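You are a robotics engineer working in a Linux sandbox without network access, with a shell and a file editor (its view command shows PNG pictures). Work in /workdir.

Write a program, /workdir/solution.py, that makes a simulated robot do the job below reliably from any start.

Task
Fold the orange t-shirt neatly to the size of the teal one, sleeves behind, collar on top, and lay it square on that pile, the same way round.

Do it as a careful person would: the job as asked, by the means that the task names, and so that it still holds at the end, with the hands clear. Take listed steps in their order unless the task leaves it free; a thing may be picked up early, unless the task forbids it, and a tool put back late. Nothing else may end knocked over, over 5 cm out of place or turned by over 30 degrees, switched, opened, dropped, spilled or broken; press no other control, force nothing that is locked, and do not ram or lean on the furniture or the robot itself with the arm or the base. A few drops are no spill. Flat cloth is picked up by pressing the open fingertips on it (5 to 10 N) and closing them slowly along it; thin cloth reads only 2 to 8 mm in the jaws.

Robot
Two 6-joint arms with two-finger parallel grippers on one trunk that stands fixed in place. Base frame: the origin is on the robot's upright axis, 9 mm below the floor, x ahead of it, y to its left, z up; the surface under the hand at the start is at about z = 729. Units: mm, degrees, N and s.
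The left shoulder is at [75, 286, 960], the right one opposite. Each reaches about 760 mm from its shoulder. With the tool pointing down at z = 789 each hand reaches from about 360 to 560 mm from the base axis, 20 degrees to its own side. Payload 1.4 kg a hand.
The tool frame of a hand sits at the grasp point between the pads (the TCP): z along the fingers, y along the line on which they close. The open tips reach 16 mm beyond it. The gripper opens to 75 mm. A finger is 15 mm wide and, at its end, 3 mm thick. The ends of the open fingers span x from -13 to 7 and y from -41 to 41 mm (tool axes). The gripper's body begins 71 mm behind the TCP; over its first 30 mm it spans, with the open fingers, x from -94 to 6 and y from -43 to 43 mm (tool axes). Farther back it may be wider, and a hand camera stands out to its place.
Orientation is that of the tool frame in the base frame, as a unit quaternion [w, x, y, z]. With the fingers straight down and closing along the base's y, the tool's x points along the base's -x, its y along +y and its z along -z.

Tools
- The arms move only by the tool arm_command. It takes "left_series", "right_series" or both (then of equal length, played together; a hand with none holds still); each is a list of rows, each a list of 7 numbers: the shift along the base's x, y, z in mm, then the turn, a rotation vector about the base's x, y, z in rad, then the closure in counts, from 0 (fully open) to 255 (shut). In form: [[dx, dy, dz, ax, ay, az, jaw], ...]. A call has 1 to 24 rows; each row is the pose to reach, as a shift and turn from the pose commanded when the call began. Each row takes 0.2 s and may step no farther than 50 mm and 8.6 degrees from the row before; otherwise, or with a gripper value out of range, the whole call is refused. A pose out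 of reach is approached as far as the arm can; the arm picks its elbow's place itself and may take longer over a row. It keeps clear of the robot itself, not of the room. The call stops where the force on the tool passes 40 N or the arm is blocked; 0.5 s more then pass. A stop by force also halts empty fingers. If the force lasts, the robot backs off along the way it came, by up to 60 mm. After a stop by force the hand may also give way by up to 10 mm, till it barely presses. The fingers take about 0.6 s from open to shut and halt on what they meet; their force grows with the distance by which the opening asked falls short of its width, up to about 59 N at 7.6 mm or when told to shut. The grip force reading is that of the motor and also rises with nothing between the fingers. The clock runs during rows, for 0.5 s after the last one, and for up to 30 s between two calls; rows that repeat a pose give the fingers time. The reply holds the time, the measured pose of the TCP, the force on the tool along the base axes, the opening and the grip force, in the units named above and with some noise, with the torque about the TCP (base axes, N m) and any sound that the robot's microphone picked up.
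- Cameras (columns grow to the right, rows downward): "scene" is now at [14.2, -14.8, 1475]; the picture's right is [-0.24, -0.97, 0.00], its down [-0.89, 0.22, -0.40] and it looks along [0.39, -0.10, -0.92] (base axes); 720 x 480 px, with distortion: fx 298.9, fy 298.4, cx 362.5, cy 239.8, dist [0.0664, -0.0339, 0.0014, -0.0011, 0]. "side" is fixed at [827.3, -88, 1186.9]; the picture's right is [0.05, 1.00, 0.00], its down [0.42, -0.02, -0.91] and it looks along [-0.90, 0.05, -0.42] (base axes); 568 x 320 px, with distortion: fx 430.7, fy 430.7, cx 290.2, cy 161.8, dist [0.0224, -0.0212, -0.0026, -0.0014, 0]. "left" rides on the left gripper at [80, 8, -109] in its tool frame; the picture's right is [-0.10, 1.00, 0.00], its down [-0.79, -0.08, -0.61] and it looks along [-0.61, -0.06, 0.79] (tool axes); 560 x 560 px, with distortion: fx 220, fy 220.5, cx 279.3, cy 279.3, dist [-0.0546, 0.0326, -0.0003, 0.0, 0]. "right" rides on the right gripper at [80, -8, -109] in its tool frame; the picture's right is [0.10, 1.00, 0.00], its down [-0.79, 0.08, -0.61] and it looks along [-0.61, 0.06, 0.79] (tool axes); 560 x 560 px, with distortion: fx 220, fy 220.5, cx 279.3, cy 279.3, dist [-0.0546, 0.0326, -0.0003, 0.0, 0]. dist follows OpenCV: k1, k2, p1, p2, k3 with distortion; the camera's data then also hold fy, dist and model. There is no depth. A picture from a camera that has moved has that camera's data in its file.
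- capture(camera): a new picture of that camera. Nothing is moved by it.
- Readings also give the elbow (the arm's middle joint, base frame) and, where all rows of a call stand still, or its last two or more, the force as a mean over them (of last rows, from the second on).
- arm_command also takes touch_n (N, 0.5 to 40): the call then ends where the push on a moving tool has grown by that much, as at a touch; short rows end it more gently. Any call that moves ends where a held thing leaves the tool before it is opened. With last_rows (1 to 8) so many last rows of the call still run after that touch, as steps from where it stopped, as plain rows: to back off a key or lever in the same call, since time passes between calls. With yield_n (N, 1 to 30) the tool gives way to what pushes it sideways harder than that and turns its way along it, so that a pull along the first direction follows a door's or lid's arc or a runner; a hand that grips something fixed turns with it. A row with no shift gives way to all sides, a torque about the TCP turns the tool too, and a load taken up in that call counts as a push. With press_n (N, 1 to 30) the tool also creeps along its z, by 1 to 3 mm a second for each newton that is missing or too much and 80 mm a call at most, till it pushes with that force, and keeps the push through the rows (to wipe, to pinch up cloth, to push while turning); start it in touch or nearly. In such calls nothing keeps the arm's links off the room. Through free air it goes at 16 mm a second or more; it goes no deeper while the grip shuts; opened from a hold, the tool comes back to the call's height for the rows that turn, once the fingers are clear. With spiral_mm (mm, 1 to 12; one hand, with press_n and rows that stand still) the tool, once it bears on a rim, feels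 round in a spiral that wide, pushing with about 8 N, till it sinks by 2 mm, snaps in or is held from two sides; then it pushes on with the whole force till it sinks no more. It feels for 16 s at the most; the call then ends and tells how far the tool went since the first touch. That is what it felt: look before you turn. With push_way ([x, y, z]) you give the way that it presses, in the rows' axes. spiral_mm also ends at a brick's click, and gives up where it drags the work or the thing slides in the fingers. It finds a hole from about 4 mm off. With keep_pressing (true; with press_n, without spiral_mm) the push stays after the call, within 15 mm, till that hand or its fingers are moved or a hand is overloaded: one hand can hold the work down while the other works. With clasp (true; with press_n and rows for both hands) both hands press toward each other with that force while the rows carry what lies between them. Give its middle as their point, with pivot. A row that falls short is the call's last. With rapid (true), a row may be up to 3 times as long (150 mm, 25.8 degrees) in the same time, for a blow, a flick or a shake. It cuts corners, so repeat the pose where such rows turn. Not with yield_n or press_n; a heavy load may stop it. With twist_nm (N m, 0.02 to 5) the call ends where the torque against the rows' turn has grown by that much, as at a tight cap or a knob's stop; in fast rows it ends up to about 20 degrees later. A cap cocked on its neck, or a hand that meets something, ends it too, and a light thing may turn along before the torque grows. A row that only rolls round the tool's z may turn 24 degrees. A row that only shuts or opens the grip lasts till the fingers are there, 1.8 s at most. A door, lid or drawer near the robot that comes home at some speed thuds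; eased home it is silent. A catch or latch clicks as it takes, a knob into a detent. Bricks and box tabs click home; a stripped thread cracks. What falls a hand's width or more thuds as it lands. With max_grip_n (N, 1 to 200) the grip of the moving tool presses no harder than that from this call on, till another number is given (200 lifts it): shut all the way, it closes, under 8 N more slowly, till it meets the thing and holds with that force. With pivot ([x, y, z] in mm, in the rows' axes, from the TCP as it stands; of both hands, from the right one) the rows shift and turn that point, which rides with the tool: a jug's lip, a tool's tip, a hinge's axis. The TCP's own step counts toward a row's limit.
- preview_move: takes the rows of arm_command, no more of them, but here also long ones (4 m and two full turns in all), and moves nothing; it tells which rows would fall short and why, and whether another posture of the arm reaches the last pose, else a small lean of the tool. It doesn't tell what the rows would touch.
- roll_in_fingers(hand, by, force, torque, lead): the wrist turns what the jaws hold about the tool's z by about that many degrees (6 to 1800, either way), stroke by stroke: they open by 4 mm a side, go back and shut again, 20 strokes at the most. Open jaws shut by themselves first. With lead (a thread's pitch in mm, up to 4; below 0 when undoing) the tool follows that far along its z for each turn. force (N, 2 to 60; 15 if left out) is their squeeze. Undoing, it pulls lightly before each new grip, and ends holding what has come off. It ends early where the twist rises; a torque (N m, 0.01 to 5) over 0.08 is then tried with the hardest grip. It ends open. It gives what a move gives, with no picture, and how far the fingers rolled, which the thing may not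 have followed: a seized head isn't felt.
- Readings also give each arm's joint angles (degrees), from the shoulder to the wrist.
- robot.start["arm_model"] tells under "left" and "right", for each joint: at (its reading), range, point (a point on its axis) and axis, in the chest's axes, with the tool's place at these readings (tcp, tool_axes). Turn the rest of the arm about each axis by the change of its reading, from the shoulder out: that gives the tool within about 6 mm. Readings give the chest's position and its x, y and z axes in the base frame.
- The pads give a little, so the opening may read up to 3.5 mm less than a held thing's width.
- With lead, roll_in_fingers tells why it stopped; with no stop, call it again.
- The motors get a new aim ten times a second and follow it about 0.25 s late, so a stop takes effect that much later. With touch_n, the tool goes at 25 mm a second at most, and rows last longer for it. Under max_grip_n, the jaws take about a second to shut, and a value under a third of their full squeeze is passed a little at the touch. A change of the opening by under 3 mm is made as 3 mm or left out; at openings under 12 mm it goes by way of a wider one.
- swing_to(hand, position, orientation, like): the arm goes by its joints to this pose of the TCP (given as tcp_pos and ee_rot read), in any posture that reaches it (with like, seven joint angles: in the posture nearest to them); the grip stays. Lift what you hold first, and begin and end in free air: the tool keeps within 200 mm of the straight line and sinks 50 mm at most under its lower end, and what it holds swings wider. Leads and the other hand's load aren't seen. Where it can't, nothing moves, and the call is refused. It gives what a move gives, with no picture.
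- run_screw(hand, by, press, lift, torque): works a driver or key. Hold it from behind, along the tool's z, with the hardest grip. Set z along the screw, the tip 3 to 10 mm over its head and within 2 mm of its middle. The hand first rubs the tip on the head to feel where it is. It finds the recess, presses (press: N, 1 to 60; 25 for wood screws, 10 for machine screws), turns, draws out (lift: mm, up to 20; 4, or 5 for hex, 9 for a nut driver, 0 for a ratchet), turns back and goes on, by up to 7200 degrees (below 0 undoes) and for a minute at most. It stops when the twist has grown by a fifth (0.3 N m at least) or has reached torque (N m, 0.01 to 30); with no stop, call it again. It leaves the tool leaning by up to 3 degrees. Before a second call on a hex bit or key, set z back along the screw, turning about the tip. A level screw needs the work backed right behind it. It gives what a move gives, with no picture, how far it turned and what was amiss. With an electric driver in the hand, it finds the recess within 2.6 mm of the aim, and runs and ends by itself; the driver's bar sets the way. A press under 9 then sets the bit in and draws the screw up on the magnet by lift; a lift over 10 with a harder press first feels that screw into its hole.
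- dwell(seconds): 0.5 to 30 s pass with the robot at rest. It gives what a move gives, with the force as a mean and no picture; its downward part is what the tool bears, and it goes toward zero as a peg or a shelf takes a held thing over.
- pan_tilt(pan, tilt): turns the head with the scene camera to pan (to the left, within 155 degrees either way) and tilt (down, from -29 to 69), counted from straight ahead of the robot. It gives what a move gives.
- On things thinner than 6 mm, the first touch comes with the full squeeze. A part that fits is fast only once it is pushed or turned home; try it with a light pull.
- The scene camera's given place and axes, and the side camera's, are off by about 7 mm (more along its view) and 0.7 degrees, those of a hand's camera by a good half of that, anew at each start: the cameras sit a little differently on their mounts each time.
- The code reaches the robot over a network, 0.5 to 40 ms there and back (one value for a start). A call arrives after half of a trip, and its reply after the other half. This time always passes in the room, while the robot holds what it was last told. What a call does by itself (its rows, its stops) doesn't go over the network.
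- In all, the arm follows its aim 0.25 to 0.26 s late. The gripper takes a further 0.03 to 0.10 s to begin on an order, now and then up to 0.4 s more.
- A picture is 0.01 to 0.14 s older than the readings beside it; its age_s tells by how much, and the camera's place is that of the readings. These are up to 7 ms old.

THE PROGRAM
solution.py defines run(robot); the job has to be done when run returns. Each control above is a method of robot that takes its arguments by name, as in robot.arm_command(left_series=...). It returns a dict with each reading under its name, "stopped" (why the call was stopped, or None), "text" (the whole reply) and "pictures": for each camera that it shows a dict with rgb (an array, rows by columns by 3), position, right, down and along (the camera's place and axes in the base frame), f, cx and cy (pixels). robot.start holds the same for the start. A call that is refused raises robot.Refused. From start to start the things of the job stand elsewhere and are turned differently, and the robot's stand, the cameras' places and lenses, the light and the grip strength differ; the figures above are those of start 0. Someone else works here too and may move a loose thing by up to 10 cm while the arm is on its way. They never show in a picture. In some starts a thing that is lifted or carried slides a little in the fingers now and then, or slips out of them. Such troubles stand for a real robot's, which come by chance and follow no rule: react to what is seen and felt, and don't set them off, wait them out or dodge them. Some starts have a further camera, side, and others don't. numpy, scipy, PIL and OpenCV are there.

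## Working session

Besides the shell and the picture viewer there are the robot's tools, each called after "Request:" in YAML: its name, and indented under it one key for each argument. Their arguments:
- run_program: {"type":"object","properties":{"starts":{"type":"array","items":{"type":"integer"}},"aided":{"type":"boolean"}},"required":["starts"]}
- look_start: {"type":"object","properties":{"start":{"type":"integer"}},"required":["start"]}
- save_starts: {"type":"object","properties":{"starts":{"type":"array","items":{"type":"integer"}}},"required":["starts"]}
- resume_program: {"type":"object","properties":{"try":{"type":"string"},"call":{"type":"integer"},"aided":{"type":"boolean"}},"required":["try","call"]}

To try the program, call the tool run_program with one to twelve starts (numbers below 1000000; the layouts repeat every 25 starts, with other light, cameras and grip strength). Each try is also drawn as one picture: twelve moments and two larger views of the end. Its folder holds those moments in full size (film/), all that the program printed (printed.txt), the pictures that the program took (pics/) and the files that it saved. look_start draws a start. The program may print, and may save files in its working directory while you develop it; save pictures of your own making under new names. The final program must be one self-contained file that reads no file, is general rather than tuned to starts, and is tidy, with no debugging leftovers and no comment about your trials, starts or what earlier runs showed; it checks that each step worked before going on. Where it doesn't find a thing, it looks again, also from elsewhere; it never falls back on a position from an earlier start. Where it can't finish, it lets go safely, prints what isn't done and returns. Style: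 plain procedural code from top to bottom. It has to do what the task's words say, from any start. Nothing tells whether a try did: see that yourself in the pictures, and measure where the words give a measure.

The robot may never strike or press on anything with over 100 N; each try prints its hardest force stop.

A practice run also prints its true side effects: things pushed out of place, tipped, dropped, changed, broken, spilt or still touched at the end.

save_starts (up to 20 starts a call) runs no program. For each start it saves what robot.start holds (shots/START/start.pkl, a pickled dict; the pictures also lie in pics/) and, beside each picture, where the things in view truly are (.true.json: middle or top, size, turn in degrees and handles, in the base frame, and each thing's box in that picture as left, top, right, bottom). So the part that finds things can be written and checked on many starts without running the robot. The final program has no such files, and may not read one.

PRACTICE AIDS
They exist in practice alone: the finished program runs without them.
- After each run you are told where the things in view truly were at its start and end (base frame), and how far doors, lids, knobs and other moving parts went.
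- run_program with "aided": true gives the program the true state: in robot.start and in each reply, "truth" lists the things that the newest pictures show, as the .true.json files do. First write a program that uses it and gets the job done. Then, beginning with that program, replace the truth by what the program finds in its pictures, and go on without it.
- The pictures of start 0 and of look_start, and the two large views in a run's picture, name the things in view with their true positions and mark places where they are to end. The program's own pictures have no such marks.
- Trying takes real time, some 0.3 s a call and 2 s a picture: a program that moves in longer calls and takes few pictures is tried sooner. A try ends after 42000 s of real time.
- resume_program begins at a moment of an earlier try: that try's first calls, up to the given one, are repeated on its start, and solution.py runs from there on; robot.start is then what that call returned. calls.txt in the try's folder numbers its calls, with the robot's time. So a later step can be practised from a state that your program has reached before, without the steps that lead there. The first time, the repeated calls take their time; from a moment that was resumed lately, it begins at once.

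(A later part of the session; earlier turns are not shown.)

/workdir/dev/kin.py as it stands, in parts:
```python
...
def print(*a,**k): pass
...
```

```bash
cd /workdir/dev && cat f_run.py; cat x_p2.py; cat build.sh; cat x_res.py; cat dbg*.py | head -120
```

```text
# ---------------------------------------------------------------- stacking
# The folded shirt keeps its shape when it is drawn by one side, near the fold, along the line from its middle.

FOLDED_SIZE = np.array([187.0, 217.0])
BESIDE_PILE = 228.0
# Where along its side it is pinched, how far ahead of the pile it starts, and a penalty for the creases that leaves.
DRAWS = [(-58, 165, 0), (-45, 130, 60), (-25, 95, 170), (0, 40, 300), (25, -20, 400)]
DRAW_ROUTE = [(0.03, 50), (0.14, 100), (0.35, 112), (0.6, 106), (0.85, 84), (1, 64)]  # share of the way, height
ON_PILE = PILE_HEIGHT + 10
FOLDED_MARK = (0, -25)  # where the folded shirt is pressed to slide it
PATS = [(-45, -80), (-15, -80), (15, -80), (45, -80)]


def measure_folded(job, collar, height):
    """The pose and size of the folded shirt whose collar points about this way, and how far anything sticks out."""
    outline, picture = see_shirt(job, height)
    edge = outline[~behind_shelf(picture, outline, job["table_z"] + height)][::3]
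    shape = (FOLDED_SHAPE - FOLDED_SHAPE.min(0)) / np.ptp(FOLDED_SHAPE, axis=0) - 0.5

    def misses(guess):
        return np.r_[distance_to(local(edge, guess), shape * guess[3:]), 20 * over(abs(guess[2] - collar), 35),
                     (guess[3:] - FOLDED_SIZE) / 12]

    fits = [least_squares(misses, np.r_[outline.mean(0), collar + turn, FOLDED_SIZE], loss="soft_l1", f_scale=3, max_nfev=40)
            for turn in (-25, 0, 25)]
    best = min(fits, key=lambda fit: fit.cost).x
    return best[:3], best[3:], outside_box(outline, best, best[3:]).max()


def pose_miss(pose, goal):
    return np.r_[local(pose[:2], goal), wrap(pose[2] - goal[2])]


def slide_folded(job, start, goal):
    """Slides the folded shirt round the pile toward the goal, as far as one hand can. Gives its heading."""
    poses = np.array([between(start, goal, share) for share in np.linspace(0, 1, 13)])
    first, last = (local(pose[:2], job["pile"])[::-1] for pose in (start, goal))
    radii = np.linspace(np.linalg.norm(first), np.linalg.norm(last), len(poses))
    points = radii[:, None] * way(np.linspace(heading(first), heading(last), len(poses)))[:, ::-1]
    outward = points - np.clip(points, -PILE_SIZE / 2, PILE_SIZE / 2)
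    points += over(130, np.linalg.norm(outward, axis=-1, keepdims=True)) * unit(outward)
    poses[1:, :2] = placed(points[1:], job["pile"])
    _, hand, count = cheapest((pressing_rots(job, hand, FOLDED_MARK, poses[:count])[0] - 12 * count, hand, count)
                              for hand in HANDS for count in (13, 9, 5))
    slide(job, {hand: FOLDED_MARK}, poses[:count])
    return poses[count - 1, 2]


def draw_grip(job, hand, point, folded):
    """The cost and the orientation of a pinch at this point of the folded shirt's side, the outer finger lower."""
    side, start, end = -np.sign(point[0]), placed(point, folded), placed(point, job["pile"])
    cost = pressing_cost(job, hand, start) + abs(wrap(2 * (GRIP_YAWS - folded[2] + side * 15))) / 2
    for share, height in DRAW_ROUTE[-2:]:
        place = start + share * (end - start)
        cost += np.minimum(strain(job, hand, above(job, place, height), GRIP_ROTS), 150 + reach_cost(hand, place, height)) / 2
    return (cost.min() + 5 * over(215, end[0]),
            turned(at(way(folded[2] - side * 15), 0), side * 10) @ GRIP_ROTS[cost.argmin()])


def plan_draw(job):
    """The pose from which the folded shirt is best drawn onto the pile; the hand, the side and the pinch's v."""
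    pile, choices = job["pile"], []
    roomy_side = np.sign(local(job["table"][:2], pile)[0])
    for (v, ahead, penalty), hand, side in itertools.product(DRAWS, HANDS, (1, -1)):
        start = np.r_[placed([side * BESIDE_PILE, ahead], pile), pile[2]]
        overhang = over(outside_box(placed(FOLDED_SHAPE, start), job["table"], TABLE_SIZE).max() + 10)
        cost = (draw_grip(job, hand, (side * (18 - PILE_SIZE[0] / 2), v), start)[0] + 8 * overhang
                + min(pressing_cost(job, slider, placed(FOLDED_MARK, start)).min() for slider in HANDS) / 2)
        choices.append((cost + penalty + 100 * (side != roomy_side), start, (hand, side, v)))
    print("PLAN draw", [(int(c), d) for c, _, d in sorted(choices, key=lambda c: c[0])[:3]])
    return cheapest(choices)[1:]


def draw_onto_pile(job, folded, size, hand, side, v):
    """Pinches the side next to the pile through all layers and draws the shirt up on top. False if the pinch missed."""
    pile, point, misses = job["pile"], np.array([side * (18 - size[0] / 2), v]), job["misses"]
    place, rot = placed(point, folded), draw_grip(job, hand, point, folded)[1]
    if not pinch(job, {hand: (place, rot)}, 60 if misses else 56):
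        return False
    if job["reply"][hand + "_grip_width"] < 5.5 and misses < 2:
        job["misses"] = misses + 1
        let_go(job, [hand], 56)
        return False
    start, end, rots = local(place, pile), point + [side * 5, 0], {hand: turned(UP, pile[2] - folded[2]) @ rot}
    sag = 0.06 * over(np.linalg.norm(place - BASE[hand][:2]), 450)
    route = [(*(start + share * (end - start)), height + sag * (share < 1)) for share, height in DRAW_ROUTE]
    if follow(job, pile, {hand: route}, rots, [9] * len(route)):
        short = end - local(tip_of(measured(job, hand))[:2], pile)
        print("PLAN short", short)
        follow(job, pile, {hand: [(*(end + short * over(1 - 6 / np.linalg.norm(short))), ON_PILE)]}, rots, [9])
    let_go(job, [hand], 50)
    return True


def pat_down(job):
    """Presses the fold flat with the open fingertips, where a hand can get at it."""
    pile = job["pile"]
    askew = abs(wrap(2 * (GRIP_YAWS - pile[2]))) / 2
    choices = []
    for hand in HANDS:
        places = [place for place in placed(PATS, pile) if (pressing_cost(job, hand, place) + askew).min() < 60 and place[0] > 215]
        cost = sum(pressing_cost(job, hand, place) - 200 for place in places) + 4 * askew
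        choices.append((cost.min(), hand, places, GRIP_ROTS[cost.argmin()]))
    _, hand, places, rot = cheapest(choices)
    if places:
        if hover(job, {hand: (places[0], rot)}, 75):
            carry(job, {hand: [(above(job, place, height), rot) for place in places for height in (100, 60, 40, 40, 100)]},
                  [40, 20, 8, 8, 25] * len(places))
        let_go(job, [hand], 75)


def lay_on_pile(job, collar):
    """Brings the folded shirt beside the pile and from there on top of it. False if it isn't neat enough for that."""
    for attempt in range(10):
        folded, size, jut = measure_folded(job, collar, 12)
        start, draw = plan_draw(job)
        print("PLAN packet %.0f %.0f %.0f" % (*size, jut), folded, pose_miss(folded, start), draw)
        if np.any(abs(size - PILE_SIZE) > 32) or jut > 20:
            break
        if np.any(abs(pose_miss(folded, start)) > [25, 25, 5]) and attempt < 5:
            collar = slide_folded(job, folded, start)
        elif draw_onto_pile(job, folded, size, *draw):
            pat_down(job)
            return True
    return False


def lies_neatly(job):
    """Whether the shirt lies square on the pile, the size of the others, with nothing sticking out."""
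    folded, size, jut = measure_folded(job, job["pile"][2], ON_PILE)
    miss, excess = abs(pose_miss(folded, job["pile"])), abs(size - PILE_SIZE)
    print("PLAN top %.0f %.0f %.0f" % (*size, jut), job["pile"], pose_miss(folded, job["pile"]))
    return max(*(miss[:2] + excess / 2), *excess) < 25 and miss[2] < 8 and jut < 15


def take_off_pile(job):
    """Puts the shirt, which lies badly on the pile, back on the table."""
    for _ in range(4):
        if not shut_hands(job):
            draw_nearer(job, see_shirt(job, ON_PILE)[0])


# ---------------------------------------------------------------- the job

PATIENCE = 300.0  # seconds after which no new attempt is begun


def fold_and_stack(job):
    """One attempt, from the shirt as it lies. Gives what is still not done, or None."""
    hold = take_by_hem(job)
    collar_lay = hold and lay_collar(job, *hold)
    side_lay = collar_lay and fold_first_side(job, hold[0], *collar_lay)
    if not side_lay:
        return "the t-shirt is not folded"
    hands, side, pose = side_lay
    collar = fold_second_side(job, hands, side, pose)
    if collar is None:
        return "the t-shirt's sides are not folded"
    collar = fold_in_half(job, collar, hands[::-side])
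    if collar is None:
        return "the t-shirt is not folded in half"
    if not lay_on_pile(job, collar):
        return "the t-shirt is not on the pile"
    if lies_neatly(job):
        return None
    if job["reply"]["clock"] < PATIENCE:
        take_off_pile(job)
    return "the t-shirt does not lie neatly on the pile"


def run(robot):
    job = {"robot": robot, "reply": robot.start, "adrift": set(), "camera_fix": np.zeros(6), "head": None,
           "table_z": 729.0, "pile": None, "down": None, "keepers": [], "plans": None, "misses": 0}
    job["aim"] = {hand: (*measured(job, hand), 75) for hand in HANDS}
    try:
        park(job)
        survey(job)
        undone = fold_and_stack(job)
        while undone and job["reply"]["clock"] < PATIENCE:
            undone = fold_and_stack(job)
    except (LookupError, robot.Refused) as trouble:
        undone = f"the t-shirt is not on the pile ({trouble})"
        if shut_hands(job):
            set_down(job)
    if shut_hands(job):
        let_go(job, shut_hands(job))
    print(f"Not done: {undone}." if undone else "The t-shirt lies folded on the pile.")

def slide_pile(job,goal,push,gap):
    poses=np.array([between(job['pile'],goal,s) for s in np.linspace(0,1,5)])
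    _,hand,mark=cheapest((pressing_rots(job,h,m,poses)[0]+abs(m[1]),h,m) for h in HANDS for m in[(0,0),(0,30),(0,60),(0,-30),(0,-60)])
    places,rots=placed(mark,poses),pressing_rots(job,hand,mark,poses)[1]; g=PILE_HEIGHT
    pts=([(above(job,places[0],g+25),rots[0])]+[(above(job,p,g+3)-push*give_of(hand,p),r) for p,r in zip(places,rots)]+[(above(job,places[-1],g+h),rots[-1]) for h in(6,40,100)])
    hover(job,{hand:(places[0],rots[0])},gap); carry(job,{hand:pts[:4]},[40,8,12,12]); carry(job,{hand:pts[4:]},[12,12,4,18,50]); park(job)
    p=find_pile(job,look(job)); snap(job,'side'); T=job['robot'].truth
    print('RES',hand,mark,push,'goal',goal.round(),'seen',p.round(),*[(T[k]['centre'][:2],T[k]['yaw']+90) for k in sorted(T,reverse=True) if 'folded' in k]); job['pile']=p

def run(robot):
    job = {"robot": robot, "reply": robot.start, "adrift": set(), "camera_fix": np.zeros(6), "head": None,
           "table_z": 729.0, "pile": None, "down": None, "keepers": [], "plans": None, "misses": 0}
    job["aim"] = {hand: (*measured(job, hand), 75) for hand in HANDS}
    park(job); job["pile"], picture = search(job, find_pile); job["table"] = find_table(job, picture); o=see_shirt(job)[0]; feel_table(job,o); see_shirt(job)
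    home=job['pile'].copy(); T=robot.truth; print('RES home',home.round(),*[(T[k]['centre'][:2],T[k]['yaw']+90) for k in sorted(T,reverse=True) if 'folded' in k])
    P=home[:2]+110*way(np.arange(0,360,10))
    c=[min(reach_cost(h,p) for h in HANDS)+3*over(150+outside_box(p,job['table'],TABLE_SIZE))+3*over(160+depth_in(o,p)) for p in P]
    goal=np.r_[P[np.argmin(c)],home[2]+10]
    for push in(1,0.45):
        slide_pile(job,goal,push,75); slide_pile(job,home,push,75)
#!/bin/bash
cd /workdir/dev; cat [a-f]_*.py "$@" dbg.py > ../solution.py; python3 -c "import sys; sys.path.insert(0,'/workdir'); sys.dont_write_bytecode=True; import solution"

def resume(robot):
    job = {"robot": robot, "reply": robot.start, "adrift": set(HANDS), "head": (0,60), "keepers": [], "misses": 0, "plans": None, "down": None}
    job.update({k:np.array(v) if isinstance(v,list) else v for k,v in SAVED.items()})
    job["aim"] = {hand: (*measured(job, hand), 0 if robot.start[hand+'_grip_width']<15 else 32) for hand in HANDS}
    print('None', job["table_z"], job["pile"], job["table"], job["camera_fix"])
    return job

def snap(job,*cams):
    for c in cams:
        try: job['robot'].capture(camera=c)
        except job['robot'].Refused: pass

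def closeup(job,pose,name,hand='right',height=PILE_HEIGHT+15):
    target=above(job,pose[:2],height); best=[]
    for up,off in itertools.product((290,250,220),(0,40,80)):
        eye=target+up*UP+at(off*unit(np.array([430,BASE[hand][1]])-pose[:2]),0)
        pos=eye-GRIP_ROTS@np.array([80,SIDE[hand]*8,-109.])
        c=strain(job,hand,pos+GRIP_ROTS@TIP,GRIP_ROTS)+abs(GRIP_LEANS+25)+abs(250-up)/6+off/3+.1*abs(wrap(GRIP_YAWS-heading(pose[:2]-BASE[hand][:2])))+5*over(GRIP_LEANS,-5)
        best.append((c.min(),pos[c.argmin()],GRIP_ROTS[c.argmin()]))
    best=cheapest(best)
    travel(job,{hand:(best[1],best[2],75)}); snap(job,hand); print('CLOSE',name,pose,height); park(job)
    print('TRUTH',{k:{a:b for a,b in t.items() if a not in('name','box')} for k,t in job['robot'].truth.items() if 'shirt' in k})

def seq(job,*n,cams=('scene',)):
    for c in cams: snap(job,c); print('SEQ',*n)


import time as _time
class _Spy:
    def __init__(s,r): s.r=r; s.start=r.start; s.Refused=r.Refused; s.truth={t['name']:t for t in r.start.get('truth') or []}; s.n=0
    def __getattr__(s,name):
        def call(**k):
            t=_time.time(); s.n+=1; r=getattr(s.r,name)(**k)
            for x in r.get('truth') or []:
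                o=s.truth.get(x['name']); s.truth[x['name']]=x
                if o and 'folded' in x['name'] and np.linalg.norm(np.subtract(o['centre'],x['centre']))>3: print('PILE MOVED',x['name'],o['centre'],x['centre'],o['yaw'],x['yaw'])
            if name=='capture':
                o=s.truth.get('orange t-shirt'); print('#%d capture'%s.n,k['camera'],(o['own_corners'],o['neck'],o['lies_open'],o['top_z']) if o else '')
            elif 'left_tcp_pos' in r:
                hs=[h for h in HANDS if h+'_series' in k or k.get('hand')==h]
                extra=[l[:230] for l in r['text'].split('\n') if not l.startswith(('left_','right_','chest','head','clock','left joints','right joints','stops so far'))]
                print('#%d t%.1f %s n%d'%(s.n,r['clock'],name[:5],len(k.get(hs[0]+'_series',[])) if hs else 0),*['| %s %s F%s w%.1f'%(h[0],np.round(r[h+'_tcp_pos']).astype(int),np.round(r[h+'_wrist_force']).astype(int),r[h+'_grip_width']) for h in hs],*(['!!']+extra if extra else []))
            return r
        return call
def _wrap(name,show):
    f=globals()[name]
    def g(*a,**k):
        if show is None: print('>>',name)
        r=f(*a,**k)
        if show: print('<<',name,show(a,r))
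        return r
    globals()[name]=g
for _n in ['take_off_pile','draw_nearer','set_down','lay_open','lay_side','fold_first_side','fold_second_side','fold_in_half','slide','draw_onto_pile','pat_down']:
    if _n in globals(): _wrap(_n,None)
_wrap('pinch',lambda a,r:' '.join(['%s %s yaw%.0f lean%.0f'%(h[0],p.round(),heading(R[:,1])-90,np.degrees(np.arcsin(-R[2,0]))) for h,(p,R) in a[1].items()]+[str(r)]))
_wrap('lift_taut',lambda a,r:r and round(r))
_wrap('lower_grips',lambda a,r:'HEM' if r[1] else 'low%d'%len(r[0]) if r[0] else 'None'); _wrap('corner_grips',lambda a,r:bool(r)); _wrap('fold_and_stack',lambda a,r:r)
_wrap('survey',lambda a,r:'\nSURVEY %s %s %s %s'%tuple(a[0][k] for k in('table_z','pile','table','camera_fix')))
_wrap('lay_collar',lambda a,r:r)
_wrap('lies_neatly',lambda a,r:(closeup(a[0],a[0]['pile'],'T','left' if a[0]['pile'][1]>0 else 'right'),r)[1])
_run=run
def run(robot):
    import sys, traceback
    np.set_printoptions(precision=2,suppress=True,linewidth=200)
    out=sys.stdout; sys.stdout=open('log.txt','w',buffering=1)
    try: _run(_Spy(robot))
    except Exception:
        traceback.print_exc(file=sys.stdout); print(traceback.format_exc()[-200:],file=out)
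    finally: sys.stdout.close(); sys.stdout=out
```

```bash
cd /workdir/dev && cat t8.py kin.py f2.sh; cat edit.py; python3 -c "
import pickle,numpy as np
L=pickle.load(open('layouts.pkl','rb'))
for k,v in L.items(): print(k,k%25,{a:np.round(b).astype(int).tolist() for a,b in v.items() if a in('pile','table','table_z')} if isinstance(v,dict) else v)
"
```

```text
exec(open('kin.py').read())
L=pickle.load(open('layouts.pkl','rb'))
for j in runs('054'): L[j['n']]={k:j[k] for k in('pile','table','table_z')}
pickle.dump(L,open('layouts.pkl','wb'))
top=[(0,-12),(29,-9),(47,0),(62,-15)]; FULL=top+[(140,-40),(252,-93),(198,-177),(150,-172),(151,-428)]; NARROW=top+[(90,-23),(84,-428)]
def shape(a,b): return np.vstack([a,np.array(b)[::-1]*[-1,1]])
ims=[]
for n in eval(sys.argv[1]):
    job=mkjob(L[n]); a,b=plan_lays(job)
    _, hands, keeper, pose = cheapest((cost + 2 * over(cost, 250) + choose_side_lay(job, hands, keeper, FRONT)[0] + 150 * (hands != HANDS), hands, keeper, pose) for (hands, keeper), (cost, pose) in a.items())
    c,order,p,_=choose_side_lay(job,hands,keeper,FRONT); side=1 if order[0]==keeper else -1; neck=np.r_[placed([-side*230,90],p),p[2]-side*95]
    goal=plan_half_fold(job,neck,dict(zip(order[::-side],STRIP_MARKS))); st,d=plan_draw(job)
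    ims.append(draw_layout(job,'%d %s%s %.0f %s %.0f %s'%(n,'ta'[hands!=HANDS],keeper[0],a[hands,keeper][0],'ta'[order!=HANDS],c,d),[(placed(shape(FULL[:8],FULL[:8]),pose),(255,0,255)),(placed(shape(*[FULL,NARROW][::side]),neck),(255,120,0)),(placed(shape(NARROW,NARROW),goal),(0,150,0)),(placed(FOLDED_SHAPE,st),(255,0,0))],4))
save('m.png',montage(ims,4))
"""kinematic robot for dry runs"""
exec(open('S.py').read())
_print=print
def print(*a,**k): pass
def ylb(R): y,p,b=Rotation.from_matrix(R@tool_rot(0).T).as_euler('ZYX',degrees=True); return np.round([y,-p,b]).astype(int)
class K:
    def __init__(r,show=0): r.p={h:(*pose_for(h,[SIDE[h]*62,0,100,70,0,0]),32) for h in HANDS}; r.show=show; r.log=[]
    def rep(r):
        d={'text':'','stopped':None,'clock':0}
        for h,(p,Rm,g) in r.p.items():
            x,y,z,w=Rotation.from_matrix(Rm).as_quat(); d.update({h+'_tcp_pos':p,h+'_ee_rot':[w,x,y,z],h+'_grip_width':max(g,7)})
        return d
    def arm_command(r,rapid=False,**k):
        e={}
        for h in HANDS:
            if h+'_series' in k:
                rows=np.array(k[h+'_series']); p,Rm,g=r.p[h]; Rs=Rotation.from_rotvec(rows[:,3:6]).as_matrix()@Rm; e[h]=(p+rows[:,:3],Rs)
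                r.p[h]=(p+rows[-1,:3],Rs[-1],75*(1-rows[-1,6]/255))
                if r.show: _print(h[0],*['%s%s'%((p+rows[i,:3]).astype(int),ylb(Rs[i])) for i in range(len(rows))[::-r.show][::-1]])
        r.log.append(e); return r.rep()
def mkjob(j,show=0):
    r=K(show); return dict({k:j[k] for k in('pile','table','table_z')},robot=r,reply=r.rep(),aim=dict(r.p),adrift=set(),misses=0,plans=None,down=None,keepers=[])
#!/bin/bash
cd /workdir/dev; export OMP_NUM_THREADS=1; python3 fake2.py "$1[::2]" > /tmp/fa.txt 2>&1 & python3 fake2.py "$1[1::2]" > /tmp/fb.txt 2>&1; wait; if grep -q Traceback /tmp/fa.txt; then tail -8 /tmp/fa.txt; else cat /tmp/fa.txt /tmp/fb.txt | sed 's/, /,/g' | sort -n; fi
import re,glob
def replace_def(name,new):
    """replace a top-level function in whichever part holds it"""
    for f in sorted(glob.glob('/workdir/dev/[a-f]_*.py')):
        s=open(f).read(); m=re.search(r'^def %s\(.*?(?=^\S|\Z)'%name,s,re.S|re.M)
        if m:
            new=new.strip('\n'); tail='\n\n\n' if m.end()<len(s) else '\n'
            open(f,'w').write(s[:m.start()]+(new+tail if new else '')+s[m.end():]); return
    raise KeyError(name)
def sub(old,new):
    hits=[f for f in sorted(glob.glob('/workdir/dev/[a-f]_*.py')) for _ in range(open(f).read().count(old))]
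    assert len(hits)==1,(len(hits),old)
    s=open(hits[0]).read(); open(hits[0],'w').write(s.replace(old,new))
0 0 {'table_z': 727, 'pile': [389, -474, 1], 'table': [468, -84, -1]}
1 1 {'table_z': 727, 'pile': [264, -281, -30], 'table': [488, -81, -39]}
2 2 {'table_z': 726, 'pile': [357, -206, -42], 'table': [580, 6, -39]}
4 4 {'table_z': 722, 'pile': [494, -518, -17], 'table': [642, -142, 3]}
8 8 {'table_z': 719, 'pile': [154, -404, -29], 'table': [424, -211, -46]}
9 9 {'table_z': 719, 'pile': [260, -184, -45], 'table': [580, -82, -47]}
13 13 {'table_z': 716, 'pile': [216, -333, -12], 'table': [488, -129, -45]}
15 15 {'table_z': 719, 'pile': [511, -618, 31], 'table': [556, -268, -6]}
16 16 {'table_z': 712, 'pile': [678, -26, 20], 'table': [531, 174, 40]}
17 17 {'table_z': 714, 'pile': [313, -202, -70], 'table': [567, -114, -48]}
19 19 {'table_z': 720, 'pile': [715, 159, 33], 'table': [544, 362, 47]}
24 24 {'table_z': 720, 'pile': [262, -381, -35], 'table': [442, -199, -43]}
3 3 {'table_z': 722, 'pile': [420, -388, 28], 'table': [477, -126, -2]}
5 5 {'table_z': 723, 'pile': [436, -363, 9], 'table': [590, -83, 3]}
7 7 {'table_z': 720, 'pile': [421, -334, 24], 'table': [538, -92, -3]}
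12 12 {'table_z': 720, 'pile': [471, -75, -23], 'table': [523, 155, -3]}
18 18 {'table_z': 713, 'pile': [451, -297, -30], 'table': [518, -46, -6]}
21 21 {'table_z': 709, 'pile': [458, -171, -4], 'table': [595, 188, -4]}
22 22 {'table_z': 720, 'pile': [494, -418, 28], 'table': [514, -194, -1]}
23 23 {'table_z': 728, 'pile': [463, -459, -20], 'table': [639, -187, 0]}
6 6 {'table_z': 721, 'pile': [368, -253, -29], 'table': [632, -25, -40]}
10 10 {'pile': [333, -463, -55], 'table': [492, -316, -43], 'table_z': 719}
14 14 {'table_z': 709, 'pile': [447, -598, 26], 'table': [469, -222, -1]}
20 20 {'table_z': 711, 'pile': [658, 78, 35], 'table': [488, 236, 51]}
11 11 {'table_z': 721, 'pile': [314, -311, -14], 'table': [677, -52, -40]}
308 8 {'pile': [493, -380, 15], 'table': [541, -52, 0], 'table_z': 726}
315 15 {'pile': [269, -379, -13], 'table': [560, -154, -51], 'table_z': 730}
112 12 {'pile': [347, -464, -67], 'table': [553, -348, -49], 'table_z': 728}
352 2 {'pile': [356, -205, -41], 'table': [579, 6, -39], 'table_z': 718}
356 6 {'pile': [367, -252, -29], 'table': [635, -29, -41], 'table_z': 712}
359 9 {'pile': [258, -183, -46], 'table': [565, -76, -46], 'table_z': 728}
360 10 {'pile': [334, -462, -55], 'table': [498, -309, -43], 'table_z': 714}
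361 11 {'pile': [306, -324, -16], 'table': [617, -149, -41], 'table_z': 709}
362 12 {'pile': [473, -74, -22], 'table': [525, 155, -3], 'table_z': 721}
363 13 {'pile': [216, -336, -13], 'table': [499, -121, -45], 'table_z': 720}
366 16 {'pile': [685, -24, 20], 'table': [552, 178, 41], 'table_z': 711}
367 17 {'pile': [454, -206, -70], 'table': [713, -123, -48], 'table_z': 729}
369 19 {'pile': [713, 159, 34], 'table': [540, 359, 46], 'table_z': 723}
370 20 {'pile': [652, 76, 35], 'table': [489, 245, 52], 'table_z': 716}
374 24 {'pile': [263, -383, -35], 'table': [449, -195, -43], 'table_z': 718}
```

```bash
cd /workdir/dev && python3 t8.py "[0,4,12,21,2,10,8,9,13,24,17,367,16,19,20,15]"
```

```text
(no output)
```

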